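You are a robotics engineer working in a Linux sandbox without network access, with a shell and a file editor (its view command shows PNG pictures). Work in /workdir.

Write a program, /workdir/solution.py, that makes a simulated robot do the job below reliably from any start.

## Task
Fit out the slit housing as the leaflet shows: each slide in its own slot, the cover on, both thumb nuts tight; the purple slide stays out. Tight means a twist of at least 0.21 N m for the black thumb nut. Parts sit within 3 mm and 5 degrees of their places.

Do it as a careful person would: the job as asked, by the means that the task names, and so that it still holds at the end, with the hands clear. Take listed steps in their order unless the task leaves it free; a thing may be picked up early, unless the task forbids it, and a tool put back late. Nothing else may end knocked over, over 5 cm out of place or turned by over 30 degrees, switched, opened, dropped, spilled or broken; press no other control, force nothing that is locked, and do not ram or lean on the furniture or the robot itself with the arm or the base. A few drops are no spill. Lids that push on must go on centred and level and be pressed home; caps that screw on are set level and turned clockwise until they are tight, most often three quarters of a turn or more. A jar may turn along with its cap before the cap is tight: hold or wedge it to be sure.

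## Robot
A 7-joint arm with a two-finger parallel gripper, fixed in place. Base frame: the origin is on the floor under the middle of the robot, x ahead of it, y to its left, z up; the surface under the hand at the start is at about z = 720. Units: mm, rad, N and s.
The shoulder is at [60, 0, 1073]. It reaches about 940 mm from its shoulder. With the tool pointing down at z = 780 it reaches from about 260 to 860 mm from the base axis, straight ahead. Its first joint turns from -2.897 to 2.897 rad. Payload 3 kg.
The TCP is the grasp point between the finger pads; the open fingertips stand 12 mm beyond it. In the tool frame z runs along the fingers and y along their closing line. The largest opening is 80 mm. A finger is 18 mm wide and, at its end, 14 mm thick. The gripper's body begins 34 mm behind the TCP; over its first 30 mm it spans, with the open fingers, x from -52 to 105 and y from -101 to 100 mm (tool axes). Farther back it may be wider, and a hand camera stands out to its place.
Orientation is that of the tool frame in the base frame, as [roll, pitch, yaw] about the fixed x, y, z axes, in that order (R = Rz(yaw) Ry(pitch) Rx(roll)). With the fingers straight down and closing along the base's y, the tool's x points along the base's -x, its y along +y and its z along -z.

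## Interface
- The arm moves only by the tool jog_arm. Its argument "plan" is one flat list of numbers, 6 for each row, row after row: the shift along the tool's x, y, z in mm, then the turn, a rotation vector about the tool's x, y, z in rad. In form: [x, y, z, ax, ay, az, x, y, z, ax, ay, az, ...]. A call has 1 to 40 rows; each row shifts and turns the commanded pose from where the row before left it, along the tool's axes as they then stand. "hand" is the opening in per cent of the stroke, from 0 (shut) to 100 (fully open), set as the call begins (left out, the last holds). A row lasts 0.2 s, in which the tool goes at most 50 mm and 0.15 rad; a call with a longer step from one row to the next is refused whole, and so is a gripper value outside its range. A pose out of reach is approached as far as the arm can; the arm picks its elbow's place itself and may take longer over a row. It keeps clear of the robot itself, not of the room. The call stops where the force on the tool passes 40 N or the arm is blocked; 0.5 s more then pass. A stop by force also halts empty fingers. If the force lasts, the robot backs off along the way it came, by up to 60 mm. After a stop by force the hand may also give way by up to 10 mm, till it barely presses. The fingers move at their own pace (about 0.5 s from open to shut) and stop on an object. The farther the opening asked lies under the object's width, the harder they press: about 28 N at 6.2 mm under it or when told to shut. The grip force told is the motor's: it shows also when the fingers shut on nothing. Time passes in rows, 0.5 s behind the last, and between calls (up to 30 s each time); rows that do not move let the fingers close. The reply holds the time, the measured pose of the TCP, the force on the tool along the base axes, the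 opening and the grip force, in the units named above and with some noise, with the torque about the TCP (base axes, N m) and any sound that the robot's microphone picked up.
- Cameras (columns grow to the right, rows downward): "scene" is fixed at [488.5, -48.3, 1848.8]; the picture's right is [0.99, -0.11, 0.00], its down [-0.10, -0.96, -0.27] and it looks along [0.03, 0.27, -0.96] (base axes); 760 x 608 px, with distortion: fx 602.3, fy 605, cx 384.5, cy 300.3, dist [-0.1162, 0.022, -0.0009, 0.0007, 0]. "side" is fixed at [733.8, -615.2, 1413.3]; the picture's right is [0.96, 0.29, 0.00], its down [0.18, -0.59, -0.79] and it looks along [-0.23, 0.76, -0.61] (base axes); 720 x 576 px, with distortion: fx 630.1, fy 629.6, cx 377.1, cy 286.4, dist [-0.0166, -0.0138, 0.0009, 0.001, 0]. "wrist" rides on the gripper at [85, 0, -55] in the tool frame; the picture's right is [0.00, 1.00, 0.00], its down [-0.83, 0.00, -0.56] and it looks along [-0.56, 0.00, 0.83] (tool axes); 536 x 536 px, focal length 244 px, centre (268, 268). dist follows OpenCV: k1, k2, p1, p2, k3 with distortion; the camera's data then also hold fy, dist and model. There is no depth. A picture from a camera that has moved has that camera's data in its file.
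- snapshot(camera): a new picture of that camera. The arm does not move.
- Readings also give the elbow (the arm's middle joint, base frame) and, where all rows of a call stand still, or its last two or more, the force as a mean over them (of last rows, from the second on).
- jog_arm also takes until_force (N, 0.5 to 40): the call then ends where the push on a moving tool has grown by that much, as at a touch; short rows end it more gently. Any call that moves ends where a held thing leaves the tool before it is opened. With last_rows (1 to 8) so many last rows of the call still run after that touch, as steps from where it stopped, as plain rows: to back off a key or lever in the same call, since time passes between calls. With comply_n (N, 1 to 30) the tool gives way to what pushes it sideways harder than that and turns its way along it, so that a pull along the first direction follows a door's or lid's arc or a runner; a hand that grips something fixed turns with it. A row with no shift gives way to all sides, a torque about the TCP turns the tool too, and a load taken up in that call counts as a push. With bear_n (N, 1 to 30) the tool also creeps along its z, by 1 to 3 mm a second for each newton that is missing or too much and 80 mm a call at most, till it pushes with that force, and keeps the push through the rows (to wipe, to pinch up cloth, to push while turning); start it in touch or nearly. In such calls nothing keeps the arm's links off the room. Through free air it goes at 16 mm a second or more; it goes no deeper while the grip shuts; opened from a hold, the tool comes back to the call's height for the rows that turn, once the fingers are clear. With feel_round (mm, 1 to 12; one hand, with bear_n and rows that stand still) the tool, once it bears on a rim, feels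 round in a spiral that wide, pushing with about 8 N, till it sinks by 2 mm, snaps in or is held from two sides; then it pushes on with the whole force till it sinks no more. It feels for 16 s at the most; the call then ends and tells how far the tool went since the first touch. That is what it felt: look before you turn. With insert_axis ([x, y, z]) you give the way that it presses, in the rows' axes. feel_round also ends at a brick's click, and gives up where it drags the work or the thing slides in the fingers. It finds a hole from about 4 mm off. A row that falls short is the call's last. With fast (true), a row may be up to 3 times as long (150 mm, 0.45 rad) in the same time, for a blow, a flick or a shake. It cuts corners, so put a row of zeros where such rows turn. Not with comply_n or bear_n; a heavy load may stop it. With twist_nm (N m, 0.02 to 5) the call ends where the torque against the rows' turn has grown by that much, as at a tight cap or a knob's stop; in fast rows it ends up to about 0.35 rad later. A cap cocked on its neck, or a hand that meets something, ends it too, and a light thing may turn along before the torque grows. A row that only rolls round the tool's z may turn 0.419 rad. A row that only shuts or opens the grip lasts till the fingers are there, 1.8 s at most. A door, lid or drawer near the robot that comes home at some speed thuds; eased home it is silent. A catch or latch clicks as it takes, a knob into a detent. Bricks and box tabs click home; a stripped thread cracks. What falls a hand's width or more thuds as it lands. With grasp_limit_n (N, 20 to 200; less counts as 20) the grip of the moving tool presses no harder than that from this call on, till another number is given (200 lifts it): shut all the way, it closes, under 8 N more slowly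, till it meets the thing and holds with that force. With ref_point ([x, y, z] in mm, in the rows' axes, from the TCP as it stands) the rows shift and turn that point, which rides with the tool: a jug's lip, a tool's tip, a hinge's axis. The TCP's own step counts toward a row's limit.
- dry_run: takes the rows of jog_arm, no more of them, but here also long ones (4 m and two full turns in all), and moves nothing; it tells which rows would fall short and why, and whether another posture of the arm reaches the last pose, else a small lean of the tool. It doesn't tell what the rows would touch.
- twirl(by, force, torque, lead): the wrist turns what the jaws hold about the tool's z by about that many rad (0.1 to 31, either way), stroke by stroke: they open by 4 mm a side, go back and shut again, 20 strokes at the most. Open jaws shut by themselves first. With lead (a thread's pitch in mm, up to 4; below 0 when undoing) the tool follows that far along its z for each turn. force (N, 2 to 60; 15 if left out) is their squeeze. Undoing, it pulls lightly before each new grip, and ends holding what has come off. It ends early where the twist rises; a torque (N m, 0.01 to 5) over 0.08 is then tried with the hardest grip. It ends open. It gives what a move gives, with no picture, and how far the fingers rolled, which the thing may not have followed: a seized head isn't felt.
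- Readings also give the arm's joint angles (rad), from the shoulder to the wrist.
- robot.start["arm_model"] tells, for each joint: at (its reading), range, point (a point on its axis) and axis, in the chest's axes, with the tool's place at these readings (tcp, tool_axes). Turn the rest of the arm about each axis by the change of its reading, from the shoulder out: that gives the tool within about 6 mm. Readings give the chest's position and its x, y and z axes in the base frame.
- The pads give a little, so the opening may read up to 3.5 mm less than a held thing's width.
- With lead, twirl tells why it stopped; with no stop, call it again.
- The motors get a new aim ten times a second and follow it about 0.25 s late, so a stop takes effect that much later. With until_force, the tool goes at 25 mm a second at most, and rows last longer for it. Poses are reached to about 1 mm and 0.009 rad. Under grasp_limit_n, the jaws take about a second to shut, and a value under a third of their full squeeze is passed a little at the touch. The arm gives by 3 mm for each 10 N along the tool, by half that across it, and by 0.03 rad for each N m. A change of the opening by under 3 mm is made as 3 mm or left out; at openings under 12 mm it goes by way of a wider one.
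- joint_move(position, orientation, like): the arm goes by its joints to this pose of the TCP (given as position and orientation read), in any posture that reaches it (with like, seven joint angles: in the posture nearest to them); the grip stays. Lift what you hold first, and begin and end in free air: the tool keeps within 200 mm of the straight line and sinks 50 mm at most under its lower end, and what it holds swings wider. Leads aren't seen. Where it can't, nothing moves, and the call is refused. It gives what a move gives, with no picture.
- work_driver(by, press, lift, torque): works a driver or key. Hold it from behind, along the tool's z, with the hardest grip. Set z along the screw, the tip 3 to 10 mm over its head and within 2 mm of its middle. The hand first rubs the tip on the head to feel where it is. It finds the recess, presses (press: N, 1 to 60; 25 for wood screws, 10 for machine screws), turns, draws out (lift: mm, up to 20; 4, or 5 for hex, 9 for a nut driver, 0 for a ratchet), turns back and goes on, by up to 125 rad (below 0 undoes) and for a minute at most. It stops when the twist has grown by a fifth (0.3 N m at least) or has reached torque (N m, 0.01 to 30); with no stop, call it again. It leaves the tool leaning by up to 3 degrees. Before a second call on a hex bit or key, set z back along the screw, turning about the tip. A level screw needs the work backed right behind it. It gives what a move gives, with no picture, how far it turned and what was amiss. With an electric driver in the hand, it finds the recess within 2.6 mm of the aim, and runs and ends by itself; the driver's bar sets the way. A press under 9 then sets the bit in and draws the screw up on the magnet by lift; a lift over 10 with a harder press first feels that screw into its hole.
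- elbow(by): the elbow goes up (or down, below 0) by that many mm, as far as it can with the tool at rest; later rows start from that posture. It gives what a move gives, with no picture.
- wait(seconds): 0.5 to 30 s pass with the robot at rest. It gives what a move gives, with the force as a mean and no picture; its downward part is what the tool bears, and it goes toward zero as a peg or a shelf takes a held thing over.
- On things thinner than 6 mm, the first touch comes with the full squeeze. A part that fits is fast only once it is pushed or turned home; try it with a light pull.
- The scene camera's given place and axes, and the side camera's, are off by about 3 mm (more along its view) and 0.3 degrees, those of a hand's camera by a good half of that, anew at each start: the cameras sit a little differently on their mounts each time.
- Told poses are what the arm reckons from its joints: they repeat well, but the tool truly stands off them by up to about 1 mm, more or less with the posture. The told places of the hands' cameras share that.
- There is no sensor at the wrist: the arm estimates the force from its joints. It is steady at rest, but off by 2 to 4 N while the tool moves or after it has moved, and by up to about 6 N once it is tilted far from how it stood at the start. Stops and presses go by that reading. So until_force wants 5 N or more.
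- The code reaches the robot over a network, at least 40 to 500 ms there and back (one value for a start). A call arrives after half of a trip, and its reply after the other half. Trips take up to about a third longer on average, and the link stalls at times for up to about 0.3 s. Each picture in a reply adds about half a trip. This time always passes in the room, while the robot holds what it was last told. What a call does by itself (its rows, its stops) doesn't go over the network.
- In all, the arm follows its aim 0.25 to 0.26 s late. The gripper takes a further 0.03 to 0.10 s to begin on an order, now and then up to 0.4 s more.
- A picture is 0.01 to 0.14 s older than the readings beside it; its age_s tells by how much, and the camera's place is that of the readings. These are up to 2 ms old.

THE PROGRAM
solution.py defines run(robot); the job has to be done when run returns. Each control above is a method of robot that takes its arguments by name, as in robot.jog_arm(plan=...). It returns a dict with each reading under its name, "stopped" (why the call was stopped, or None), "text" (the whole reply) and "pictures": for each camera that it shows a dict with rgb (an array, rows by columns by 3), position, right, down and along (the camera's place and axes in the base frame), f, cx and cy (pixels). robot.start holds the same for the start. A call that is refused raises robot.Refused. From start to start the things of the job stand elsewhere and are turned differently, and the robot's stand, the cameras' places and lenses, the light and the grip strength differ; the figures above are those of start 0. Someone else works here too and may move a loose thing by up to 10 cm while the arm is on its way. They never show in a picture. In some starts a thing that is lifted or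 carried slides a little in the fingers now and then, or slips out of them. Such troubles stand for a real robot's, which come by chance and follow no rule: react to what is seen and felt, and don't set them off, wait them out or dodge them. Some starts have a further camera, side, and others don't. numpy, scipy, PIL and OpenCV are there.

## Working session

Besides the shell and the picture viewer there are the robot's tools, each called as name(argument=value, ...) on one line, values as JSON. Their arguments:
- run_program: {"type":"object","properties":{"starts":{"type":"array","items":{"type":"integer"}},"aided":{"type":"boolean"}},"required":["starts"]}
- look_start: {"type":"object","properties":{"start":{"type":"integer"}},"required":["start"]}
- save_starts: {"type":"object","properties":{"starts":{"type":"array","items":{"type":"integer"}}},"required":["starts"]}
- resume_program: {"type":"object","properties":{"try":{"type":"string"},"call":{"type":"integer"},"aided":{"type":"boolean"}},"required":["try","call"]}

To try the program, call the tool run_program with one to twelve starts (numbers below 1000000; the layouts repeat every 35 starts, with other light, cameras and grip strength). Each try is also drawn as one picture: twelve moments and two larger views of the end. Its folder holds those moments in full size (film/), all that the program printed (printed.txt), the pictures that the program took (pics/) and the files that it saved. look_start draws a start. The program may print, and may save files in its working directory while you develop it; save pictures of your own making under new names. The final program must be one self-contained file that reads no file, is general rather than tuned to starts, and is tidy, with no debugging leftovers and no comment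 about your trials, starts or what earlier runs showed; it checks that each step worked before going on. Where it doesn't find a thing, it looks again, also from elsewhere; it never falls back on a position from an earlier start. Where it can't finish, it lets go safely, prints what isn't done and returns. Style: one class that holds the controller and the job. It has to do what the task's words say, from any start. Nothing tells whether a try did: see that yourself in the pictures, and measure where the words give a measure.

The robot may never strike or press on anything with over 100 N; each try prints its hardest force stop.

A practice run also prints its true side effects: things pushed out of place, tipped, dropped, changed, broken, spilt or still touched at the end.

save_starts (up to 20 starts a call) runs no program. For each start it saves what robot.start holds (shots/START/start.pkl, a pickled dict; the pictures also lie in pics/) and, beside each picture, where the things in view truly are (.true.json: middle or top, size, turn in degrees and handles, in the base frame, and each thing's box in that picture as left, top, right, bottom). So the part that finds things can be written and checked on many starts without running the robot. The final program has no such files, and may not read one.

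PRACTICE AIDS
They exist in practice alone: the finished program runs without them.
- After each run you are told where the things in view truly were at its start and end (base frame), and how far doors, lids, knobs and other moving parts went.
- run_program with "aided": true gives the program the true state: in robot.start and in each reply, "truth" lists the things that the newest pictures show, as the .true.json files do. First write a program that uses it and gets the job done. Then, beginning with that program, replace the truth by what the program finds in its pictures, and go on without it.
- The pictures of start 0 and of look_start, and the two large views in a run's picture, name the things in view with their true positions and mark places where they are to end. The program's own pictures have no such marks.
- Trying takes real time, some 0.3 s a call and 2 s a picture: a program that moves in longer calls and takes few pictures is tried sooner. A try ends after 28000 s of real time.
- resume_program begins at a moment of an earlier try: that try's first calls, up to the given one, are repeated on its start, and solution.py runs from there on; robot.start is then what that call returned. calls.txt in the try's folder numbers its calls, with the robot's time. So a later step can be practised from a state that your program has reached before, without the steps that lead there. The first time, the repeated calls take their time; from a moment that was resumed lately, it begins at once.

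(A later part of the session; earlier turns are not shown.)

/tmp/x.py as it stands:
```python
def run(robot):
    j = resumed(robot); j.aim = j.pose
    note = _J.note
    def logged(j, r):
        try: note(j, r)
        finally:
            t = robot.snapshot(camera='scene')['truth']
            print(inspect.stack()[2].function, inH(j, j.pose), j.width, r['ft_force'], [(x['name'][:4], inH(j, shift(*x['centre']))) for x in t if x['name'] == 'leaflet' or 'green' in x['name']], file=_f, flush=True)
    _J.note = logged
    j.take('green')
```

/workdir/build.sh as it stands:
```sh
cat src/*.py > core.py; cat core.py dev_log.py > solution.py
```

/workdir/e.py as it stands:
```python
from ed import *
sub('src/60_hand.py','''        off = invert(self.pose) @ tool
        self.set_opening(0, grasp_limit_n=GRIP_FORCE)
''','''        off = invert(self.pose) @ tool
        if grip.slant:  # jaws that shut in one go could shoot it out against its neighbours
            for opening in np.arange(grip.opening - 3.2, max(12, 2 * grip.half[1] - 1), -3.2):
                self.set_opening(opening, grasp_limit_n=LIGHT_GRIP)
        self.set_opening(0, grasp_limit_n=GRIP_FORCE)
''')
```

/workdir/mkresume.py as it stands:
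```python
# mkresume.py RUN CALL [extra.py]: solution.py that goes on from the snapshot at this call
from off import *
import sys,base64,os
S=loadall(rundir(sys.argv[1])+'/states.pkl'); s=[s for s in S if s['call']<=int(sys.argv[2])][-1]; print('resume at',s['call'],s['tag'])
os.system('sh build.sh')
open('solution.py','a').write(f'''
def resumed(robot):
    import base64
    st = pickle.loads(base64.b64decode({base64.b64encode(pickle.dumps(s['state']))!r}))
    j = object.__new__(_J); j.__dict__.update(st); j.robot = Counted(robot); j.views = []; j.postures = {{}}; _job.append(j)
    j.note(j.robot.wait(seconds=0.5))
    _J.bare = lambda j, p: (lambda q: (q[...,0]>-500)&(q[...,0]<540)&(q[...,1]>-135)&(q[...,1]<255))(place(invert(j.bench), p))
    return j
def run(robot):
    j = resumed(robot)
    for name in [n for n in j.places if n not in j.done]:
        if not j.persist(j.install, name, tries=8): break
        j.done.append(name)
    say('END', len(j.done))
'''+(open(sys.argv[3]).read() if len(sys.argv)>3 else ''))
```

resume_program(try="057_start69", call=179, aided=true)

```text
start 69: the program ran to its end; ended at 367 s after 31 calls; force stops 0; side effects: op filter is still touched; picture: runs/064_start69/film.png
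truly, at the start (base frame, mm): yellow attenuator slide middle [376.0, 563.0, 725.0], turned -28.0 degrees; green nickel filter slide middle [425.0, 415.0, 739.0], turned 105.0 degrees; red divergence slit slide middle [397.0, 221.0, 725.0], turned -153.0 degrees; blue beam mask slide middle [321.0, 309.0, 725.0], turned -164.0 degrees; white scatter slit slide middle [506.0, 174.0, 727.0], turned 45.0 degrees; brass foil cassette middle [444.0, 483.0, 749.0], turned -12.0 degrees; brass foil cassette middle [346.0, 726.0, 749.0], turned 90.0 degrees; slotted cover middle [794.0, 78.0, 737.0], turned 46.0 degrees; black thumb nut middle [836.0, -59.0, 733.0], turned -138.0 degrees; black thumb nut middle [904.0, 28.0, 733.0], turned -68.0 degrees; leaflet middle [661.0, 332.0, 853.0], turned -42.0 degrees; cover rest middle [794.0, 78.0, 727.0], turned -44.0 degrees
truly, at the end (base frame, mm): yellow attenuator slide middle [479.0, 292.0, 766.0], turned 135.0 degrees; green nickel filter slide middle [427.0, 406.0, 809.0], turned 73.0 degrees; red divergence slit slide middle [397.0, 221.0, 725.0], turned -153.0 degrees; blue beam mask slide middle [321.0, 309.0, 725.0], turned -164.0 degrees; white scatter slit slide middle [506.0, 174.0, 727.0], turned 45.0 degrees; brass foil cassette middle [570.0, 201.0, 766.0], turned 135.0 degrees; brass foil cassette middle [455.0, 315.0, 766.0], turned 135.0 degrees; slotted cover middle [812.0, 62.0, 737.0], turned 35.0 degrees; black thumb nut middle [836.0, -59.0, 733.0], turned -138.0 degrees; black thumb nut middle [904.0, 28.0, 733.0], turned -68.0 degrees; slide block middle [297.0, 474.0, 736.0], turned -45.0 degrees; purple pinhole slide middle [286.0, 485.0, 759.0], turned -45.0 degrees; leaflet middle [695.0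, 312.0, 853.0], turned -41.0 degrees
```

```bash
cd /workdir && cat runs/064_start69/dev.txt | tail -22
```

```text
[1]  layover gree None 0s
[1] PICK gree (-186.6,30.3,27.4) w12 o40 lean25 cost3.5 slant44
travel (-187.9,30.0,97.9) 39.7 [-2.3, -1.1, -0.2] [('gree', '(-173.4,49.2,18.3)'), ('leaf', '(52.1,157.4,132.3)')]
travel (-187.8,30.1,98.1) 39.7 [-3.3, -0.3, -1.1] [('gree', '(-173.4,49.2,18.3)'), ('leaf', '(52.1,157.4,132.3)')]
travel (-187.4,29.7,98.4) 39.7 [-3.8, -1.8, -0.9] [('gree', '(-173.4,49.2,18.3)'), ('leaf', '(52.1,157.4,132.3)')]
travel (-187.3,30.1,99.1) 39.7 [-2.4, -1.5, -1.3] [('gree', '(-173.4,49.2,18.3)'), ('leaf', '(52.1,157.4,132.3)')]
travel (-186.9,30.8,99.1) 39.7 [-2.3, -0.9, -1.6] [('gree', '(-173.4,49.2,18.3)'), ('leaf', '(52.1,157.4,132.3)')]
travel (-186.7,29.9,99.5) 39.7 [-2.3, -1.5, -1.2] [('gree', '(-173.4,49.2,18.3)'), ('leaf', '(52.1,157.4,132.3)')]
[8]  confirm gree 0.62/0.62 moved 1.0 [-1.  -0.1 -0. ]
reach_down (-187.8,29.5,99.7) 39.7 [-1.9, -2.2, -1.2] [('gree', '(-173.4,49.2,18.3)'), ('leaf', '(52.1,157.4,132.3)')]
feel (-187.2,29.8,39.6) 39.7 [-2.5, -0.3, -1.5] [('gree', '(-173.4,49.2,18.3)'), ('leaf', '(52.1,157.4,132.3)')]
feel (-187.7,29.7,39.6) 39.7 [-2.8, -0.6, -1.4] [('gree', '(-173.4,49.2,18.3)'), ('leaf', '(52.1,157.4,132.3)')]
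feel (-187.0,28.4,39.3) 39.7 [-2.8, -0.9, -2.2] [('gree', '(-173.4,49.2,18.3)'), ('leaf', '(52.1,157.4,132.3)')]
feel (-186.7,30.1,39.5) 39.7 [-2.9, -1.0, -0.2] [('gree', '(-173.4,49.2,18.3)'), ('leaf', '(52.1,157.4,132.3)')]
feel (-187.2,29.6,27.3) 39.7 [-3.0, -0.6, -1.1] [('gree', '(-173.4,49.2,18.3)'), ('leaf', '(52.1,157.4,132.3)')]
pick (-188.4,30.8,28.5) 11.0 [-2.6, 1.4, -0.9] [('gree', '(-167.1,45.7,18.3)'), ('leaf', '(90.3,167.3,132.3)')]
feel (-186.9,30.5,98.0) 11.0 [-2.5, -0.8, -1.8] [('gree', '(-165.7,44.3,88.3)'), ('leaf', '(90.3,167.3,132.3)')]
[16]   lifted 33.9 11.0
[17]   grip 0.36/0.57 (-0.8,0.7,-0.7|0.2,1.0,0.3) ERR (-8.9,-25.2,20.7|-61.1,47.5,38.0)
```

```bash
cd /workdir && sed -i "s#'src/60_hand.py'#'60_hand.py'#" e.py && python3 e.py && export OMP_NUM_THREADS=1 OPENBLAS_NUM_THREADS=1 && python3 mkresume.py 057_start69 179 /tmp/x.py && grep -n "in one go" solution.py
```

```text
resume at 179 confirm/reach_down/pick/pick/take
1563:        if grip.slant:  # jaws that shut in one go could shoot it out against its neighbours
```

resume_program(try="057_start69", call=179, aided=true)

```text
start 69: the program crashed; ended at 375 s after 46 calls; force stops 0; side effects: none; picture: runs/065_start69/film.png
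truly, at the start (base frame, mm): yellow attenuator slide middle [376.0, 563.0, 725.0], turned -28.0 degrees; green nickel filter slide middle [425.0, 415.0, 739.0], turned 105.0 degrees; red divergence slit slide middle [397.0, 221.0, 725.0], turned -153.0 degrees; blue beam mask slide middle [321.0, 309.0, 725.0], turned -164.0 degrees; white scatter slit slide middle [506.0, 174.0, 727.0], turned 45.0 degrees; brass foil cassette middle [444.0, 483.0, 749.0], turned -12.0 degrees; brass foil cassette middle [346.0, 726.0, 749.0], turned 90.0 degrees; slotted cover middle [794.0, 78.0, 737.0], turned 46.0 degrees; black thumb nut middle [836.0, -59.0, 733.0], turned -138.0 degrees; black thumb nut middle [904.0, 28.0, 733.0], turned -68.0 degrees; leaflet middle [661.0, 332.0, 853.0], turned -42.0 degrees; cover rest middle [794.0, 78.0, 727.0], turned -44.0 degrees
truly, at the end (base frame, mm): yellow attenuator slide middle [479.0, 292.0, 766.0], turned 135.0 degrees; green nickel filter slide middle [434.0, 420.0, 727.0], turned 70.0 degrees; red divergence slit slide middle [397.0, 221.0, 725.0], turned -153.0 degrees; blue beam mask slide middle [321.0, 309.0, 725.0], turned -164.0 degrees; white scatter slit slide middle [506.0, 174.0, 727.0], turned 45.0 degrees; brass foil cassette middle [570.0, 201.0, 766.0], turned 135.0 degrees; brass foil cassette middle [455.0, 315.0, 766.0], turned 135.0 degrees; slotted cover middle [794.0, 78.0, 737.0], turned 46.0 degrees; black thumb nut middle [836.0, -59.0, 733.0], turned -138.0 degrees; black thumb nut middle [904.0, 28.0, 733.0], turned -68.0 degrees; slide block middle [297.0, 474.0, 736.0], turned -45.0 degrees; purple pinhole slide middle [286.0, 485.0, 759.0], turned -45.0 degrees; leaflet middle [677.0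, 322.0, 853.0], turned -41.0 degrees
Traceback (most recent call last):
  File "solution.py", line 2073, in run
    j.take('green')
    ~~~~~~^^^^^^^^^
  File "solution.py", line 1834, in take
    if self.pick(name, grip):
       ~~~~~~~~~^^^^^^^^^^^^
  File "solution.py", line 2030, in pick
    say('PICK', short(n), inH(j, T), f'w{2*g.half[1]:.0f} o{g.opening:.0f} lean{lean_of(T)/DEG:.0f} cost{g.cost:.1f}', f'slant{g.slant/DEG:.0f}'); return _pick(j, n, g)
                                                                                                                                                          ~~~~~^^^^^^^^^
  File "solution.py", line 1569, in pick
    raise RuntimeError(f"the fingers missed the {name}")
RuntimeError: the fingers missed the green
```

```bash
cd /workdir && cat runs/065_start69/dev.txt | tail -16
```

```text
reach_down (-187.7,29.6,99.3) 39.7 [-2.7, -1.0, -1.6] [('gree', '(-173.4,49.2,18.3)'), ('leaf', '(52.1,157.4,132.3)')]
feel (-187.8,29.5,40.0) 39.7 [-3.2, -0.4, -1.3] [('gree', '(-173.4,49.2,18.3)'), ('leaf', '(52.1,157.4,132.3)')]
feel (-187.8,29.6,38.8) 39.7 [-2.1, -0.9, -1.9] [('gree', '(-173.4,49.2,18.3)'), ('leaf', '(52.1,157.4,132.3)')]
feel (-186.7,30.2,40.1) 39.7 [-2.3, -1.1, -2.1] [('gree', '(-173.4,49.2,18.3)'), ('leaf', '(52.1,157.4,132.3)')]
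feel (-187.4,29.8,38.7) 39.7 [-2.5, 0.0, -0.9] [('gree', '(-173.4,49.2,18.3)'), ('leaf', '(52.1,157.4,132.3)')]
feel (-187.7,29.2,26.7) 39.7 [-2.8, -0.5, -0.6] [('gree', '(-173.4,49.2,18.3)'), ('leaf', '(52.1,157.4,132.3)')]
pick (-187.7,29.2,26.8) 36.5 [-2.6, -0.7, -0.7] [('gree', '(-173.4,49.2,18.3)'), ('leaf', '(52.1,157.4,132.3)')]
pick (-187.7,29.2,26.8) 33.6 [-2.8, -0.8, -0.8] [('gree', '(-173.4,49.2,18.3)'), ('leaf', '(52.1,157.4,132.3)')]
pick (-187.7,29.2,26.7) 30.7 [-2.8, -0.9, -0.7] [('gree', '(-173.4,49.2,18.3)'), ('leaf', '(52.1,157.4,132.3)')]
pick (-187.7,29.2,26.7) 26.7 [-2.8, -0.6, -0.6] [('gree', '(-173.4,49.2,18.3)'), ('leaf', '(52.1,157.4,132.3)')]
pick (-187.7,29.2,26.8) 23.5 [-2.7, -0.8, -0.5] [('gree', '(-172.7,49.9,18.3)'), ('leaf', '(52.1,157.4,132.3)')]
pick (-187.4,29.5,26.4) 20.3 [-1.7, -0.1, -0.5] [('gree', '(-170.6,52.1,7.3)'), ('leaf', '(70.5,161.7,132.3)')]
pick (-187.4,29.5,26.4) 17.4 [-1.8, -0.1, -0.7] [('gree', '(-170.6,52.1,7.3)'), ('leaf', '(70.5,161.7,132.3)')]
pick (-187.4,29.5,26.4) 14.2 [-1.8, -0.3, -0.8] [('gree', '(-170.6,52.1,7.3)'), ('leaf', '(70.5,161.7,132.3)')]
pick (-187.4,29.5,26.3) 0.0 [-1.8, -0.1, -0.6] [('gree', '(-170.6,59.1,6.3)'), ('leaf', '(70.5,161.7,132.3)')]
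pick (-187.4,29.5,26.4) 40.0 [-1.8, -0.1, -0.7] [('gree', '(-170.6,59.1,6.3)'), ('leaf', '(70.5,161.7,132.3)')]
```

```bash
cd /workdir && sh build.sh
```

```text
(no output)
```

run_program(starts=[139,174,209,244])

```text
start 139: the program ran to its end; ended at 1698 s after 691 calls; force stops 0; side effects: none; picture: runs/066_start139/film.png
truly, at the start (base frame, mm): yellow attenuator slide middle [376.0, 563.0, 725.0], turned -28.0 degrees; green nickel filter slide middle [425.0, 415.0, 739.0], turned 105.0 degrees; red divergence slit slide middle [397.0, 221.0, 725.0], turned -153.0 degrees; blue beam mask slide middle [321.0, 309.0, 725.0], turned -164.0 degrees; white scatter slit slide middle [506.0, 174.0, 727.0], turned 45.0 degrees; brass foil cassette middle [444.0, 483.0, 749.0], turned -12.0 degrees; brass foil cassette middle [346.0, 726.0, 749.0], turned 90.0 degrees; slotted cover middle [794.0, 78.0, 737.0], turned 46.0 degrees; black thumb nut middle [836.0, -59.0, 733.0], turned -138.0 degrees; black thumb nut middle [904.0, 28.0, 733.0], turned -68.0 degrees; purple pinhole slide middle [286.0, 485.0, 759.0], turned -45.0 degrees; slide block middle [297.0, 474.0, 736.0], turned -45.0 degrees; leaflet middle [661.0, 332.0, 853.0], turned -42.0 degrees
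truly, at the end (base frame, mm): yellow attenuator slide middle [478.0, 292.0, 766.0], turned 135.0 degrees; green nickel filter slide middle [495.0, 275.0, 766.0], turned -45.0 degrees; red divergence slit slide middle [512.0, 258.0, 766.0], turned 135.0 degrees; blue beam mask slide middle [530.0, 241.0, 766.0], turned 135.0 degrees; white scatter slit slide middle [547.0, 224.0, 766.0], turned 135.0 degrees; brass foil cassette middle [570.0, 200.0, 766.0], turned 135.0 degrees; brass foil cassette middle [455.0, 315.0, 766.0], turned -45.0 degrees; slotted cover middle [512.0, 258.0, 773.0], turned 135.0 degrees; black thumb nut middle [603.0, 168.0, 789.0], turned -15.0 degrees; black thumb nut middle [422.0, 349.0, 789.0], turned 96.0 degrees; leaflet middle [663.0, 330.0, 853.0], turned -42.0 degrees; purple pinhole slide middle [284.0, 487.0, 759.0], turned -44.0 degrees; slide block middle [295.0, 476.0, 736.0], turned -44.0 degrees; cover rest middle [795.0, 78.0, 727.0], turned -44.0 degrees
Setback: the fingers missed the green.
The slit housing is fitted out.

start 174: the program ran to its end; ended at 1448 s after 698 calls; force stops 0; side effects: none; picture: runs/066_start174/film.png
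truly, at the start (base frame, mm): yellow attenuator slide middle [376.0, 563.0, 725.0], turned -28.0 degrees; green nickel filter slide middle [425.0, 415.0, 739.0], turned 105.0 degrees; red divergence slit slide middle [397.0, 221.0, 725.0], turned -153.0 degrees; blue beam mask slide middle [321.0, 309.0, 725.0], turned -164.0 degrees; white scatter slit slide middle [506.0, 174.0, 727.0], turned 45.0 degrees; brass foil cassette middle [444.0, 483.0, 749.0], turned -12.0 degrees; brass foil cassette middle [346.0, 726.0, 749.0], turned 90.0 degrees; slotted cover middle [794.0, 78.0, 737.0], turned 46.0 degrees; black thumb nut middle [836.0, -59.0, 733.0], turned -138.0 degrees; black thumb nut middle [904.0, 28.0, 733.0], turned -68.0 degrees; leaflet middle [661.0, 332.0, 853.0], turned -42.0 degrees; cover rest middle [794.0, 78.0, 727.0], turned -44.0 degrees
truly, at the end (base frame, mm): yellow attenuator slide middle [479.0, 292.0, 766.0], turned 135.0 degrees; green nickel filter slide middle [496.0, 275.0, 766.0], turned 135.0 degrees; red divergence slit slide middle [513.0, 258.0, 766.0], turned 135.0 degrees; blue beam mask slide middle [530.0, 241.0, 766.0], turned 135.0 degrees; white scatter slit slide middle [547.0, 224.0, 766.0], turned 135.0 degrees; brass foil cassette middle [569.0, 201.0, 766.0], turned 135.0 degrees; brass foil cassette middle [455.0, 315.0, 766.0], turned 135.0 degrees; slotted cover middle [513.0, 259.0, 773.0], turned 135.0 degrees; black thumb nut middle [603.0, 168.0, 789.0], turned -16.0 degrees; black thumb nut middle [422.0, 349.0, 789.0], turned 98.0 degrees; leaflet middle [675.0, 322.0, 853.0], turned -41.0 degrees; purple pinhole slide middle [286.0, 485.0, 759.0], turned -45.0 degrees; slide block middle [297.0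, 474.0, 736.0], turned -45.0 degrees; cover rest middle [795.0, 78.0, 727.0], turned -44.0 degrees
The slit housing is fitted out.

start 209: the program ran to its end; ended at 1751 s after 769 calls; force stops 0; side effects: none; picture: runs/066_start209/film.png
truly, at the start (base frame, mm): yellow attenuator slide middle [376.0, 563.0, 725.0], turned -28.0 degrees; green nickel filter slide middle [425.0, 415.0, 739.0], turned 105.0 degrees; red divergence slit slide middle [397.0, 221.0, 725.0], turned -153.0 degrees; blue beam mask slide middle [321.0, 309.0, 725.0], turned -164.0 degrees; white scatter slit slide middle [506.0, 174.0, 727.0], turned 45.0 degrees; brass foil cassette middle [444.0, 483.0, 749.0], turned -12.0 degrees; brass foil cassette middle [346.0, 726.0, 749.0], turned 90.0 degrees; slotted cover middle [794.0, 78.0, 737.0], turned 46.0 degrees; black thumb nut middle [836.0, -59.0, 733.0], turned -138.0 degrees; black thumb nut middle [904.0, 28.0, 733.0], turned -68.0 degrees; leaflet middle [661.0, 332.0, 853.0], turned -42.0 degrees
truly, at the end (base frame, mm): yellow attenuator slide middle [479.0, 292.0, 766.0], turned 135.0 degrees; green nickel filter slide middle [496.0, 275.0, 766.0], turned -45.0 degrees; red divergence slit slide middle [513.0, 258.0, 766.0], turned 135.0 degrees; blue beam mask slide middle [530.0, 241.0, 766.0], turned 135.0 degrees; white scatter slit slide middle [547.0, 225.0, 766.0], turned 135.0 degrees; brass foil cassette middle [570.0, 201.0, 766.0], turned 135.0 degrees; brass foil cassette middle [455.0, 315.0, 766.0], turned -45.0 degrees; slotted cover middle [513.0, 258.0, 773.0], turned 135.0 degrees; black thumb nut middle [603.0, 168.0, 789.0], turned -14.0 degrees; black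 thumb nut middle [422.0, 349.0, 789.0], turned 5.0 degrees; leaflet middle [665.0, 330.0, 853.0], turned -42.0 degrees; purple pinhole slide middle [285.0, 485.0, 759.0], turned -45.0 degrees; slide block middle [296.0, 474.0, 736.0], turned -45.0 degrees; cover rest middle [795.0, 78.0, 727.0], turned -44.0 degrees
Setback: the first cassette slipped out of the fingers.
Setback: the first cassette slipped out of the fingers.
Setback: the fingers missed the green.
Setback: the red slipped out of the fingers.
The slit housing is fitted out.

start 244: the program ran to its end; ended at 1592 s after 716 calls; force stops 0; side effects: none; picture: runs/066_start244/film.png
truly, at the start (base frame, mm): yellow attenuator slide middle [376.0, 563.0, 725.0], turned -28.0 degrees; green nickel filter slide middle [425.0, 415.0, 739.0], turned 105.0 degrees; red divergence slit slide middle [397.0, 221.0, 725.0], turned -153.0 degrees; blue beam mask slide middle [321.0, 309.0, 725.0], turned -164.0 degrees; white scatter slit slide middle [506.0, 174.0, 727.0], turned 45.0 degrees; brass foil cassette middle [444.0, 484.0, 749.0], turned -12.0 degrees; brass foil cassette middle [345.0, 726.0, 749.0], turned 90.0 degrees; slotted cover middle [794.0, 78.0, 737.0], turned 46.0 degrees; black thumb nut middle [836.0, -59.0, 733.0], turned -138.0 degrees; black thumb nut middle [904.0, 28.0, 733.0], turned -68.0 degrees; leaflet middle [661.0, 332.0, 853.0], turned -42.0 degrees
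truly, at the end (base frame, mm): yellow attenuator slide middle [478.0, 292.0, 766.0], turned 135.0 degrees; green nickel filter slide middle [495.0, 275.0, 766.0], turned -45.0 degrees; red divergence slit slide middle [513.0, 259.0, 766.0], turned 135.0 degrees; blue beam mask slide middle [529.0, 241.0, 766.0], turned 135.0 degrees; white scatter slit slide middle [546.0, 224.0, 766.0], turned 135.0 degrees; brass foil cassette middle [569.0, 201.0, 766.0], turned 135.0 degrees; brass foil cassette middle [456.0, 315.0, 766.0], turned -45.0 degrees; slotted cover middle [512.0, 259.0, 773.0], turned 135.0 degrees; black thumb nut middle [603.0, 168.0, 789.0], turned -12.0 degrees; black thumb nut middle [422.0, 349.0, 789.0], turned 69.0 degrees; leaflet middle [683.0, 319.0, 853.0], turned -41.0 degrees; purple pinhole slide middle [286.0, 485.0, 759.0], turned -45.0 degrees; slide block middle [297.0, 474.0, 736.0], turned -45.0 degrees; cover rest middle [795.0, 78.0, 727.0], turned -45.0 degrees
Setback: the fingers missed the green.
Setback: the fingers missed the first nut.
The slit housing is fitted out.
```

```bash
cd /workdir && python3 s.py 066
```

```text
066_start139 leaflet(56.7,60.5,-0.0)3 fcas:w12> scas:w16L5>f yell:w16L3v yell:w16L53>f gree:w12L29S36 [202 fingers missed green] find:purp=0.00@215 gree:w16L8v gree:w16L53>f red:w16L4v red:w16L53>f blue:w16L50>f whit:w24L8v whit:w16L43>f cove:w54> SITS0.51/0.51,0.2@480 fnut:w27L20>f t19 t17 t6 R t0s R snut:w27> t20 t17 t1s R t4 R END 10 cpu 172s clock 1697s
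066_start174 leaflet(56.8,60.2,-0.0)3 fcas:w12> scas:w16L5>f yell:w16L2v yell:w16L53>f gree:w12L20S44v? gree:w12L2v? gree:w16L38>f red:w16L38>e blue:w16L48>f whit:w24L4v whit:w16L43>f cove:w54> fnut:w27L20>f t19 t17 t4 R t1s R snut:w27> t20 t17 t1s R t4 R END 10 cpu 135s clock 1448s
066_start209 leaflet(56.8,60.4,-0.0)2 fcas:w12 [51 first cassette SLIP] fcas:w12 [76 first cassette SLIP] fcas:w12> scas:w16L5>f yell:w16L2v yell:w16L53>f gree:w12L29S36 [255 fingers missed green] gree:w16L12v gree:w16L53>f red:w16L38 [347 red SLIP] red:w16L33>e blue:w16L48>f whit:w24L9v whit:w16L43>f cove:w54> fnut:w27L20>fx t19 t17 t2s R t4s R snut:w27> t20 t17 t1s R t2s R END 10 cpu 148s clock 1750s
066_start244 leaflet(56.9,60.2,-0.0)3 fcas:w12> scas:w16L5>f yell:w16L2v yell:w16L53>f gree:w12L25S44 [195 fingers missed green] gree:w16L11v gree:w16L53>f red:w16L11v red:w16L53>f blue:w16L48>f whit:w24L2v whit:w16L38>f cove:w54> fnut:w27L20 [490 fingers missed first nut] fnut:w27> t19 t19 t1s R t4 R snut:w27> t20 t18s R t4 r t2s R END 10 cpu 158s clock 1592s
```

```bash
cd /workdir && cat src/30_vision.py
```

```text
    # ------------------------------------------------------------ pictures

    def view_of(self, picture, on_hand):
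        told = shift(*picture["position"])
        told[:3, :3] = Rotation.from_matrix(
            np.array([picture["right"], picture["down"], picture["along"]]).T).as_matrix()
        image = cv2.GaussianBlur(np.asarray(picture["rgb"], np.float32), (0, 0), 0.6)
        view = SimpleNamespace(
            told=told, on_hand=on_hand, image=image, tool=self.pose, dist=picture.get("dist"),
            focal=np.array([picture["f"], picture.get("fy", picture["f"])]),
            centre=np.array([picture["cx"], picture["cy"]]) - 0.5,
            hand=carry(self.pose, HAND[:1] + self.fingers(max(0.0, self.width))))
        self.balance(view)
        return view

    def balance(self, view):
        """Scale the colours so that the bench reads 1, 1, 1."""
        if self.bench is None:
            grey = np.median(view.image.reshape(-1, 3), axis=0)
        else:
            spots = place(self.bench, [(x, y, 0) for x in range(-500, 520, 12) for y in range(-130, 250, 12)])
            screens = np.concatenate([view.hand, self.obstacles(["bench", "unknown"])])
            spots = spots[self.inside(view, self.project(view, spots))]
            spots = spots[~hidden(self.eye(view)[:3, 3], spots, screens)]
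            enough = len(spots) > 60 or self.grey is None
            grey = np.median(self.sample(view.image, self.project(view, spots)), axis=0) if enough else self.grey
            self.grey = grey if self.grey is None else self.grey
        view.rgb = view.image / np.maximum(grey, 20).astype(np.float32)
        view.grain = grain_of(view.rgb)

    def snap(self):
        return self.view_of(self.robot.snapshot(camera="wrist")["pictures"]["wrist"], True)

    def eye(self, view):
        return view.told @ self.mount if view.on_hand else view.told

    def project(self, view, points):
        local = place(invert(self.eye(view)), points)
        depth = local[..., 2:]
        plane = np.where(depth > 1, local[..., :2] / np.maximum(depth, 1), 9.0)
        if view.dist is not None:
            k1, k2, p1, p2, k3 = view.dist
            x, y = np.moveaxis(np.clip(plane, -1.3, 1.3), -1, 0)
            rr = x * x + y * y
            gain = 1 + rr * (k1 + rr * (k2 + rr * k3))
            plane = np.stack([x * gain + 2 * p1 * x * y + p2 * (rr + 2 * x * x),
                              y * gain + p1 * (rr + 2 * y * y) + 2 * p2 * x * y], -1)
        return plane * view.focal + view.centre

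    @staticmethod
    def inside(view, pixels, border=3):
        return ((pixels > border) & (pixels < np.array(view.image.shape[1::-1]) - 1 - border)).all(-1)

    @staticmethod
    def sample(image, pixels):
        count = pixels[..., 0].size
        grid = np.resize(pixels.astype(np.float32), (count // 1024 + 1, 1024, 2)) if count else np.zeros((1, 1, 2), "f")
        values = cv2.remap(image, grid, None, cv2.INTER_LINEAR, borderMode=cv2.BORDER_REPLICATE)
        return values.reshape(-1, *image.shape[2:])[:count].reshape(*pixels.shape[:-1], *image.shape[2:])

    # ------------------------------------------------------------ fitting models to edges

    @staticmethod
    def shown(kind, facing):
        """Which edges show, by how their two faces are turned toward the eye."""
        return (facing.max(0) > 0.02) & ((facing.min(0) <= 0.02) | (not MODELS[kind].outline))

    def seen_edges(self, view, kind, pose, screens):
        """The model's edge points that this view can show."""
        edges, eye = MODELS[kind].edges, self.eye(view)[:3, 3]
        points = place(pose, edges[:, 0])
        toward = (eye - points) @ pose[:3, :3]
        facing = np.einsum("nj,nkj->kn", toward / norm(toward)[:, None], edges[:, 2:4])
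        good = self.shown(kind, facing) & self.inside(view, self.project(view, points))
        screens = np.concatenate([screens, view.hand, carry(pose, MODELS[kind].screens)])
        good[good] = ~hidden(eye, points[good], screens)
        if MODELS[kind].outline:
            good[good] = ~hidden(eye, 2 * points[good] - eye, carry(pose, MODELS[kind].screens))
        one, two = np.where(facing.min(0) < 0, abs(facing), 1)[..., None]
        outward = two * edges[:, 2] + one * edges[:, 3]  # where a rounded edge shows
        edges = edges.copy()
        edges[:, 0] += edges[:, 5] * (outward / norm(outward)[:, None] - edges[:, 2] - edges[:, 3])
        return edges[good]

    def rate(self, kind, poses, views):
        """How well the model's edges run along edges in the views, for each of many poses."""
        edges, total, count = MODELS[kind].edges, np.zeros(len(poses)), np.full(len(poses), 5.0)
        edges = edges[::max(1, len(edges) // 70), :4].transpose(1, 2, 0).astype(np.float32)
        for view in views:
            local = (invert(self.eye(view)) @ poses).astype(np.float32)
            points, along, *faces = local[:, :3, :3] @ edges[:, None]
            points = points + local[:, :3, 3:]
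            plane = points[:, :2] / np.maximum(points[:, 2:], 1)
            pixels = plane.transpose(0, 2, 1) * np.float32(view.focal) + np.float32(view.centre)
            good = self.shown(kind, -(np.array(faces) * points).sum(2)) & self.inside(view, pixels)
            dx, dy = (along[:, :2] - plane * along[:, 2:]).transpose(1, 0, 2)
            grain = self.sample(view.grain, pixels)
            total += (good * (grain[..., 0] * (dy * dy - dx * dx) - 2 * grain[..., 1] * dx * dy)
                      / (dx * dx + dy * dy + 1e-9)).sum(1)
            count += good.sum(1)
        return total / count

    def showing(self, views, point, leave_out=(), most=4):
        """The views in which a point is in plain sight, the nearest first."""
        points, screens = np.array([point]), self.obstacles(["bench", "unknown", *leave_out])
        views = [view for view in views if self.inside(view, self.project(view, points), 12)[0]
                 and not hidden(self.eye(view)[:3, 3], points, np.concatenate([screens, view.hand]))[0]]
        return sorted(views, key=lambda view: norm(self.eye(view)[:3, 3] - point) / view.focal[0])[:most]

    def match(self, view, edges, pose, reach):
        """Search across each edge point: its place, normal in the picture, miss in pixels and contrast."""
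        points = place(pose, edges[:, 0])
        pixels = self.project(view, points)
        along = self.project(view, points + edges[:, 1] @ pose[:3, :3].T) - pixels
        normals = along[:, ::-1] * (1, -1) / np.maximum(norm(along), 1e-6)[:, None]
        side = ((self.project(view, points + edges[:, 4] @ pose[:3, :3].T) - pixels) * normals).sum(1)
        offsets = np.arange(-reach - 1.5, reach + 2, 0.5)
        profile = self.sample(view.rgb, pixels[:, None] + offsets[:, None] * normals[:, None])
        change = (profile[:, 2:] - profile[:, :-2]) / (0.35 + 0.65 * profile[:, 1:-1].mean(2, keepdims=True))
        light = change.mean(2)
        strength = np.hypot(light, 1.5 * norm(change - light[..., None]))
        sided = norm(edges[:, 4]) > 0
        strength[sided] = np.maximum(0, -light * np.sign(side)[:, None])[sided]
        before, peak, after = strength[:, :-2], strength[:, 1:-1], strength[:, 2:]
        offsets = offsets[2:-2]
        merit = (peak >= before) * (peak >= after) * peak / (peak + 0.15) * np.exp(-(offsets / (reach + 0.5)) ** 2)
        best = np.arange(len(points)), merit.argmax(1)
        bend = np.minimum(before[best] + after[best] - 2 * peak[best], -1e-6)
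        miss = offsets[best[1]] + np.clip(0.25 * (before[best] - after[best]) / bend, -0.5, 0.5)
        contrast = np.where(merit[best] > 0, peak[best] ** 2 / (peak[best] ** 2 + 0.04 ** 2), 0)
        return points, normals, miss, contrast

    def fit(self, kind, pose, views, slack, leave_out=(), reaches=(4, 3, 2, 2, 1.5), calibrate=False,
            frame=None, doubt=6):
        """Move a model onto the edges in the views; `slack` is how far it may shift and turn in the frame.

        Gives the pose and the share of the model's edge points that were met, with `doubt` more counted as missed.
        """
        screens = self.obstacles(["bench", "unknown", *leave_out])
        seen = [(view, self.seen_edges(view, kind, pose, screens)) for view in views]
        seen = [(view, edges) for view, edges in seen if len(edges) >= 8]
        if not seen:
            return pose, 0.0
        stiffness = 1 / np.r_[slack, [2.0] * 3 + [0.003] * 3 if calibrate else [1e-6] * 6] ** 2
        moved = np.r_[np.zeros(6), calibrate * self.mount[:3, 3], calibrate * rotvec(self.mount)]
        if frame is None:
            frame = shift(*place(pose, MODELS[kind].edges[:, 0].mean(0)))
        for reach in reaches:
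            matrix, vector, met = np.diag(stiffness), -stiffness * moved, []
            for view, edges in seen:
                points, normals, miss, contrast = self.match(view, edges, pose, reach)
                eye = self.eye(view)
                local = place(invert(eye), points)
                slope = np.c_[normals, -(normals * local[:, :2]).sum(1) / local[:, 2]] * view.focal[0] / local[:, 2:]
                push = slope @ eye[:3, :3].T @ frame[:3, :3]
                rows = np.c_[push, np.cross(place(invert(frame), points), push), -slope, -np.cross(local, slope)]
                weight = contrast / (1 + (miss / (0.3 * reach)) ** 2)
                matrix += rows.T * weight @ rows
                vector += rows.T * weight @ miss
                met.append(contrast * np.exp(-(miss / max(1.0, view.focal[0] / local[:, 2].mean() * 0.7)) ** 2))
            step = np.linalg.solve(matrix, vector)
            moved += step
            pose = frame @ shift(*step[:3]) @ turn(step[3:6]) @ invert(frame) @ pose
            if calibrate:
                self.mount = self.mount @ shift(*step[6:9]) @ turn(step[9:])
        met = np.concatenate(met)
        return pose, met.sum() / (len(met) + doubt)

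    def hunt(self, kind, poses, views, slack, leave_out=(), tries=4, **options):
        """The best of the fits that begin at the most promising of many poses."""
        rating = np.concatenate([self.rate(kind, poses[i:i + 1500], views[:3]) for i in range(0, len(poses), 1500)])
        marks = np.einsum("nij,mj->nmi", poses[:, :3, :3], corners(MODELS[kind].shape[:1])) + poses[:, None, :3, 3]
        fits = []
        for _ in range(tries):
            best = rating.argmax()
            fits.append(self.fit(kind, poses[best], views, slack, leave_out, **options))
            rating[norm(marks - marks[best]).max(1) < 8] = -1
        return max(fits, key=lambda fit: fit[1])

    # ------------------------------------------------------------ finding things

    def put(self, name, kind, pose):
        self.things[name] = SimpleNamespace(kind=kind, pose=pose, shape=MODELS[kind].shape, sure=True, seen_close=False)

    def grid(self, area, pitch, heights):
        """Points over the bench, by height, row and column."""
        z, y, x = np.meshgrid(heights, np.arange(*area[2:], pitch), np.arange(*area[:2], pitch), indexing="ij")
        return place(self.bench, np.stack([x, y, z], -1))

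    def spot_housing(self, view):
        """The housing's rough place as the one long green thing in a view, and how well it stands out."""
        xs, ys = np.arange(-400, 1100, 3.0), np.arange(-950, 950, 3.0)
        pixels = self.project(view, np.stack([*np.meshgrid(xs, ys), np.full((len(ys), len(xs)), BENCH_Z + TOP)], -1))
        inside, light = self.inside(view, pixels), np.log(self.sample(view.image, pixels) + 8)
        green = light[..., 1] - (light[..., 0] + light[..., 2]) / 2
        green = (np.clip((green - np.median(green[inside])) / 0.1, 0, 1) * inside).astype(np.float32)
        x, y = np.meshgrid(steps(180, 3), steps(180, 3))
        found = []
        for yaw in np.arange(0, 180, 2) * DEG:
            u, v = abs(x * np.cos(yaw) + y * np.sin(yaw)), abs(y * np.cos(yaw) - x * np.sin(yaw))
            inner, outer = (u < 145) & (v < 30), (u < 175) & (v < 65) & ~((u < 150) & (v < 35))
            _, score, _, (column, row) = cv2.minMaxLoc(
                cv2.filter2D(green, -1, inner / inner.sum() - outer / outer.sum()))
            found.append((flat(xs[column], ys[row], BENCH_Z, yaw), score))
        pose, score = max(found, key=lambda item: item[1])
        return pose @ turn(np.pi * Z * (pose[:3, 1] @ pose[:3, 3] < 0)), score

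    def find_housing(self, views):
        """Fit the housing, and with it the camera's place on the hand, from views in opposite directions."""
        near = self.showing(views, place(self.bench, TOP * Z), most=9)
        near = [view for view in near
                if abs(view.told[:3, 0] @ self.bench[:3, 1]) > 0.9 and view.told[2, 3] > BENCH_Z + 250]
        pair = [next(view for view in near if side * view.told[:3, 0] @ self.bench[:3, 1] > 0) for side in (1, -1)]
        poses = self.bench @ spread(steps(39, 3), steps(21, 3), yaws=steps(5, 1) * DEG)
        pose = max((self.hunt("housing", poses, [view], ON_TOP, tries=8) for view in pair), key=lambda fit: fit[1])[0]
        fits = [[self.hunt("housing", pose @ spread(x + steps(10, 2), steps(8, 2)), [view], ON_TOP) for view in pair]
                for x in steps(72, SLOTS[1] - SLOTS[0])]  # one slot may have been taken for another
        (one, _), (two, _) = max(fits, key=lambda both: both[0][1] + both[1][1])
        pose = blend(one, two, 0.5)
        self.mount = self.mount @ shift(*((pose - one)[:3, 3] @ pair[0].told[:3, :3]))
        for _ in range(2):
            pose, score = self.fit("housing", pose, views, (10, 10, 1, 1e-4, 1e-4, 0.05), reaches=(3, 2, 2, 1.5, 1.5),
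                                   calibrate=True)
        return pose, score

    def find_leaflet(self, views):
        near = self.showing(views, place(self.bench, (30, 110, 40)), ["leaflet"], 5)
        poses = self.bench @ spread([30], 110 + steps(72, 2), yaws=steps(20, 0.8) * DEG)
        pose = self.hunt("leaflet", poses, near, (1, 10, 0.01, 1e-4, 1e-4, 0.1), ["leaflet"])[0]
        poses = pose @ spread(steps(140, 2), steps(9, 1.5), yaws=steps(1, 0.5) * DEG)
        return self.hunt("leaflet", poses, near, ON_TOP, ["leaflet"], 6)

    def find_level(self, name, foot, views):
        """Sweep the whole bench for a long thing that lies level, with its foot at this height."""
        heights = MODELS[name].edges[:, 0, 2]
        edges = MODELS[name].edges[heights > heights.max() - 2]
        points = self.grid(BENCH_AREA, 3, [foot + heights.max()])[0]
        others = [other for other in self.things if other not in ("housing", "leaflet") or foot >= TOP]
        field, count = 0, 0.5
        for view in views:
            pixels, eye = self.project(view, points), self.eye(view)[:3, 3]
            good = self.inside(view, pixels)
            good[good] = ~hidden(eye, 2 * points[good] - eye, np.concatenate([view.hand, self.obstacles(others)]))
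            good = cv2.erode(good.astype(np.float32), np.ones((3, 3)))[..., None]
            field = field + good * grain_of(self.sample(cv2.GaussianBlur(view.rgb, (0, 0), 0.9), pixels))
            count = count + good
        field, found = field / count, []
        for yaw in np.arange(0, 180, 1.5) * DEG:
            (u, v), (dx, dy) = np.moveaxis(edges[:, :2] @ turn(yaw * Z)[:2, :3].T, 0, -1)
            kernel = np.zeros((101, 101, 2), np.float32)
            np.add.at(kernel, (np.rint(v / 3).astype(int) + 50, np.rint(u / 3).astype(int) + 50),
                      np.c_[dy * dy - dx * dx, -2 * dx * dy])
            _, score, _, (column, row) = cv2.minMaxLoc(sum(
                cv2.filter2D(field[..., i], -1, kernel[..., i], borderType=cv2.BORDER_CONSTANT) for i in (0, 1)))
            found.append((score, flat(*points[row, column, :2], self.bench[2, 3] + foot, yaw_of(self.bench) + yaw)))
        fits = []
        for _, pose in sorted(found, key=lambda item: -item[0])[:4]:
            near = self.showing(views, place(pose, 40 * Z), [name], 4) or views
            fits.append(self.hunt(name, pose @ spread(steps(36, 2), steps(4, 2), yaws=steps(1.4, 0.7) * DEG),
                                  near, ON_TOP, [name], 3))
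        return max(fits, key=lambda fit: fit[1])

    def possible(self, name, poses):
        """Whether a thing could have these poses without passing through the fixed things."""
        fixed = [carry(thing.pose, thing.shape[:2]) for other, thing in self.things.items()
                 if other in ("bench", "housing", "block", "leaflet")]
        return box_gaps(carry(poses, MODELS[name].shape), np.concatenate(fixed))[:, 0] > -4

    def find_tilted(self, name, pose, views):
        """Fit a long thing at any tilt near this pose, by ever finer random tries on ever sharper pictures."""
        views = self.showing(views, place(pose, 30 * Z), [name], 4) or views
        random, poses = np.random.default_rng(0), pose[None]
        for blur, scale in ((3, 1), (3, 0.7), (3, 0.5), (3, 0.3), (2, 0.2), (2, 0.12), (1, 0.08), (1, 0.05)):
            soft = [altered(view, grain=cv2.GaussianBlur(view.grain, (0, 0), blur)) for view in views]
            jumps, moves = scale * random.normal(0, (25, 14, 18, 0.6, 0.12, 0.05), (2000, 6)), spread(range(2000))
            moves[:, :3, :3], moves[:, :3, 3] = Rotation.from_euler("xyz", jumps[:, 3:]).as_matrix(), jumps[:, :3]
            poses = np.concatenate([poses, random.choice(poses, len(moves)) @ moves])
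            poses = poses[np.argsort(-self.rate(name, poses, soft) * self.possible(name, poses))[:30]]
        pose = self.fit(name, poses[0], views, FREE, [name])[0]
        return self.hunt(name, pose @ spread(steps(60, 1.5)), views, FREE, [name], 6)

    def colour_spots(self, name, views, area):
        """Free places at which the views agree on a part's colour, the clearest first."""
        points = self.grid(area, 4, (7, 13, 20, 28, 37, 47, 58, 70, 82)).reshape(-1, 3)
        likes = []
        for view in views:
            pixels = self.project(view, points)
            likes.append(self.sample(likeness(view.rgb, PARTS[name][1]), pixels) * self.inside(view, pixels))
        likes = np.array(likes)
        keep = likes.sum(0) > 0.45 * min(3, len(views))
        solids = self.obstacles([name, "bench", "unknown"])
        keep[keep] = point_gaps(points[keep], solids).min(1, initial=9) > 2.5
        points, likes = points[keep], likes[:, keep]
        seen = np.zeros(likes.shape, bool)
        for i, view in enumerate(views):
            eye, screens = self.eye(view)[:3, 3], np.concatenate([view.hand, solids])
            seen[i] = self.inside(view, self.project(view, points)) & ~hidden(eye, points, screens)
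            if name == "white":  # things behind the place can shine as white, but for the housing's dark body
                beyond = 2 * points - eye
                likes[i] *= 1 - 0.45 * (hidden(eye, beyond, solids) & ~hidden(eye, beyond, carry(self.bench, [BODY])))
        merit = (likes * seen).sum(0) / (seen.sum(0) + 0.6)
        points, merit = points[merit > 0.3], merit[merit > 0.3]
        tree = KDTree(points)
        mass = np.array([(merit[tree.query_ball_point(point, 12)] ** 3).sum() for point in points])
        spots = []
        while len(spots) < (24 if name == "white" else 4) and mass.max(initial=0) > 0.8:
            best = mass.argmax()
            group = tree.query_ball_point(points[best], 16)
            spots.append(np.average(points[group], 0, merit[group] ** 3))
            mass[tree.query_ball_point(points[best], 26)] = 0
        return spots

    def colour_share(self, name, pose, views):
        """How much of the part's coloured piece has its colour in the views."""
        if name not in PARTS:
            return 1.0
        kind, colour = PARTS[name]
        dabs = np.array(list(itertools.product((-1, 1), (-1, 1), (-1, 0, 1)))) * MODELS[kind].dabs
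        points = place(pose, MODELS[kind].coloured + dabs)
        return np.mean([likeness(self.sample(view.rgb, self.project(view, points)), colour) for view in views])

    def unsunk(self, kind, poses):
        """Whether a part with these poses would be over the bench, and in the housing or the block only by a slot."""
        shape = MODELS[kind].shape
        free = (poses[..., 2, :3] @ corners(shape).T).min(-1) + poses[..., 2, 3] > self.bench[2, 3] - 5
        for name, solid in (("housing", BODY), ("block", WOOD)):
            local = invert(self.things[name].pose) @ poses @ shift(*shape[0][:3, 3])
            free &= (abs(local[..., :3, 3] - solid[:3, 3]) > solid[3, :3]).any(-1) | (abs(local[..., 0, 0]) > 0.7)
        return free

    def part_at(self, name, spot, views, any_pose):
        """The pose of a part whose colour shows at this spot, and how sure it is."""
        kind = PARTS[name][0]
        part, views = MODELS[kind], self.showing(views, spot + 4 * Z, [name], 5)
        if not views:
            return None, 0.0
        fits = []
        for rest in part.rests:
            middle = place(rest, part.coloured)
            yaws = [0] if part.outline and abs(rest[2, 2]) > 0.9 else np.arange(0, 360, 10) * DEG
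            offsets = steps(max(part.dabs), 2.5)
            poses = spread(spot[0] + offsets, spot[1] + offsets, [self.bench[2, 3]], yaws) @ shift(*-middle[:2]) @ rest
            if abs(self.bench[2, 3] + middle[2] - spot[2]) < 18 and (free := self.unsunk(kind, poses)).any():
                fits.append(self.hunt(kind, poses[free], views, ON_TOP, [name]))
        pose, score = max(fits, key=lambda fit: fit[1], default=(None, 0.0))
        if score > 0.4:
            loose, better = self.fit(kind, pose, views, FREE, [name])
            if (better > score + (0.03 if kind == "slide" else 0.15) and farthest_move(part.shape, pose, loose) > 2
                    and self.unsunk(kind, loose)):
                pose, score = loose, better
        if any_pose and (score < 0.55 or part.outline):
            tilts, spins = (range(0, 181, 15), [0]) if part.outline else (range(0, 121, 15), range(-90, 90, 22))
            turns = np.array([turn(a * DEG * Z) @ turn(b * DEG * Y) @ turn(c * DEG * Z)
                              for a, b, c in itertools.product(range(0, 360, 15), tilts, spins)
                              if b > 30 or abs(c) < 10 or a % 45 == 0]) @ shift(*-np.array(part.coloured))
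            poses = (spread(*(spot[:, None] + np.outer((3, 3, 5), (-1, 0, 1))))[:, None] @ turns).reshape(-1, 4, 4)
            if (free := self.unsunk(kind, poses)).any():
                loose, better = self.hunt(kind, poses[free], views, FREE, [name], 10)
                loose, better = self.fit(kind, loose, views, FREE, [name])
                if better > score + (0.12 if kind == "cassette" else 0.05) and self.unsunk(kind, loose):
                    pose, score = loose, better
        if part.outline and pose is not None and pose[2, 2] > 0.94 and abs(pose[2, 3] - self.bench[2, 3]) < 5:
            pose = self.fit(kind, flat(*place(pose, 15 * Z)[:2], self.bench[2, 3], 0), views, ON_TOP, [name])[0]
        if pose is None or self.gaps([pose], part.shape, [name])[0] > 8:  # a part must rest on something
            return None, 0.0
        return pose, score * min(1, 0.3 + self.colour_share(name, pose, views))

    def find_part(self, name, views, area=BENCH_AREA):
        twins = [self.middle(other) for other in self.things if other != name and PARTS.get(other) == PARTS[name]]
        fits = [(None, 0.0)]
        for rank, spot in enumerate(self.colour_spots(name, views, area)):
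            pose, score = self.part_at(name, spot, views, rank < 3 or spot[2] > self.bench[2, 3] + 30)
            if score and all(norm(place(pose, MODELS[PARTS[name][0]].coloured) - twin) > 18 for twin in twins):
                fits.append((pose, score))
            if max(score for _, score in fits) > 0.55 and (name != "white" or rank > 1):
                break
        return max(fits, key=lambda fit: fit[1])
```

```bash
cd /workdir && sh build.sh && cp core.py solution.py && python3 -m py_compile solution.py && awk 'length>120' solution.py | wc -l; grep -n -i "open(\|pickle\|truth\|imwrite\|start [0-9]\|trial\|debug" solution.py; grep -n "^class \|^def run" solution.py; md5sum solution.py
```

```text
0
398:class SlitHousingJob:
1946:def run(robot):
28797f8d22b5aaf2c18d8d26d426397a  solution.py
```

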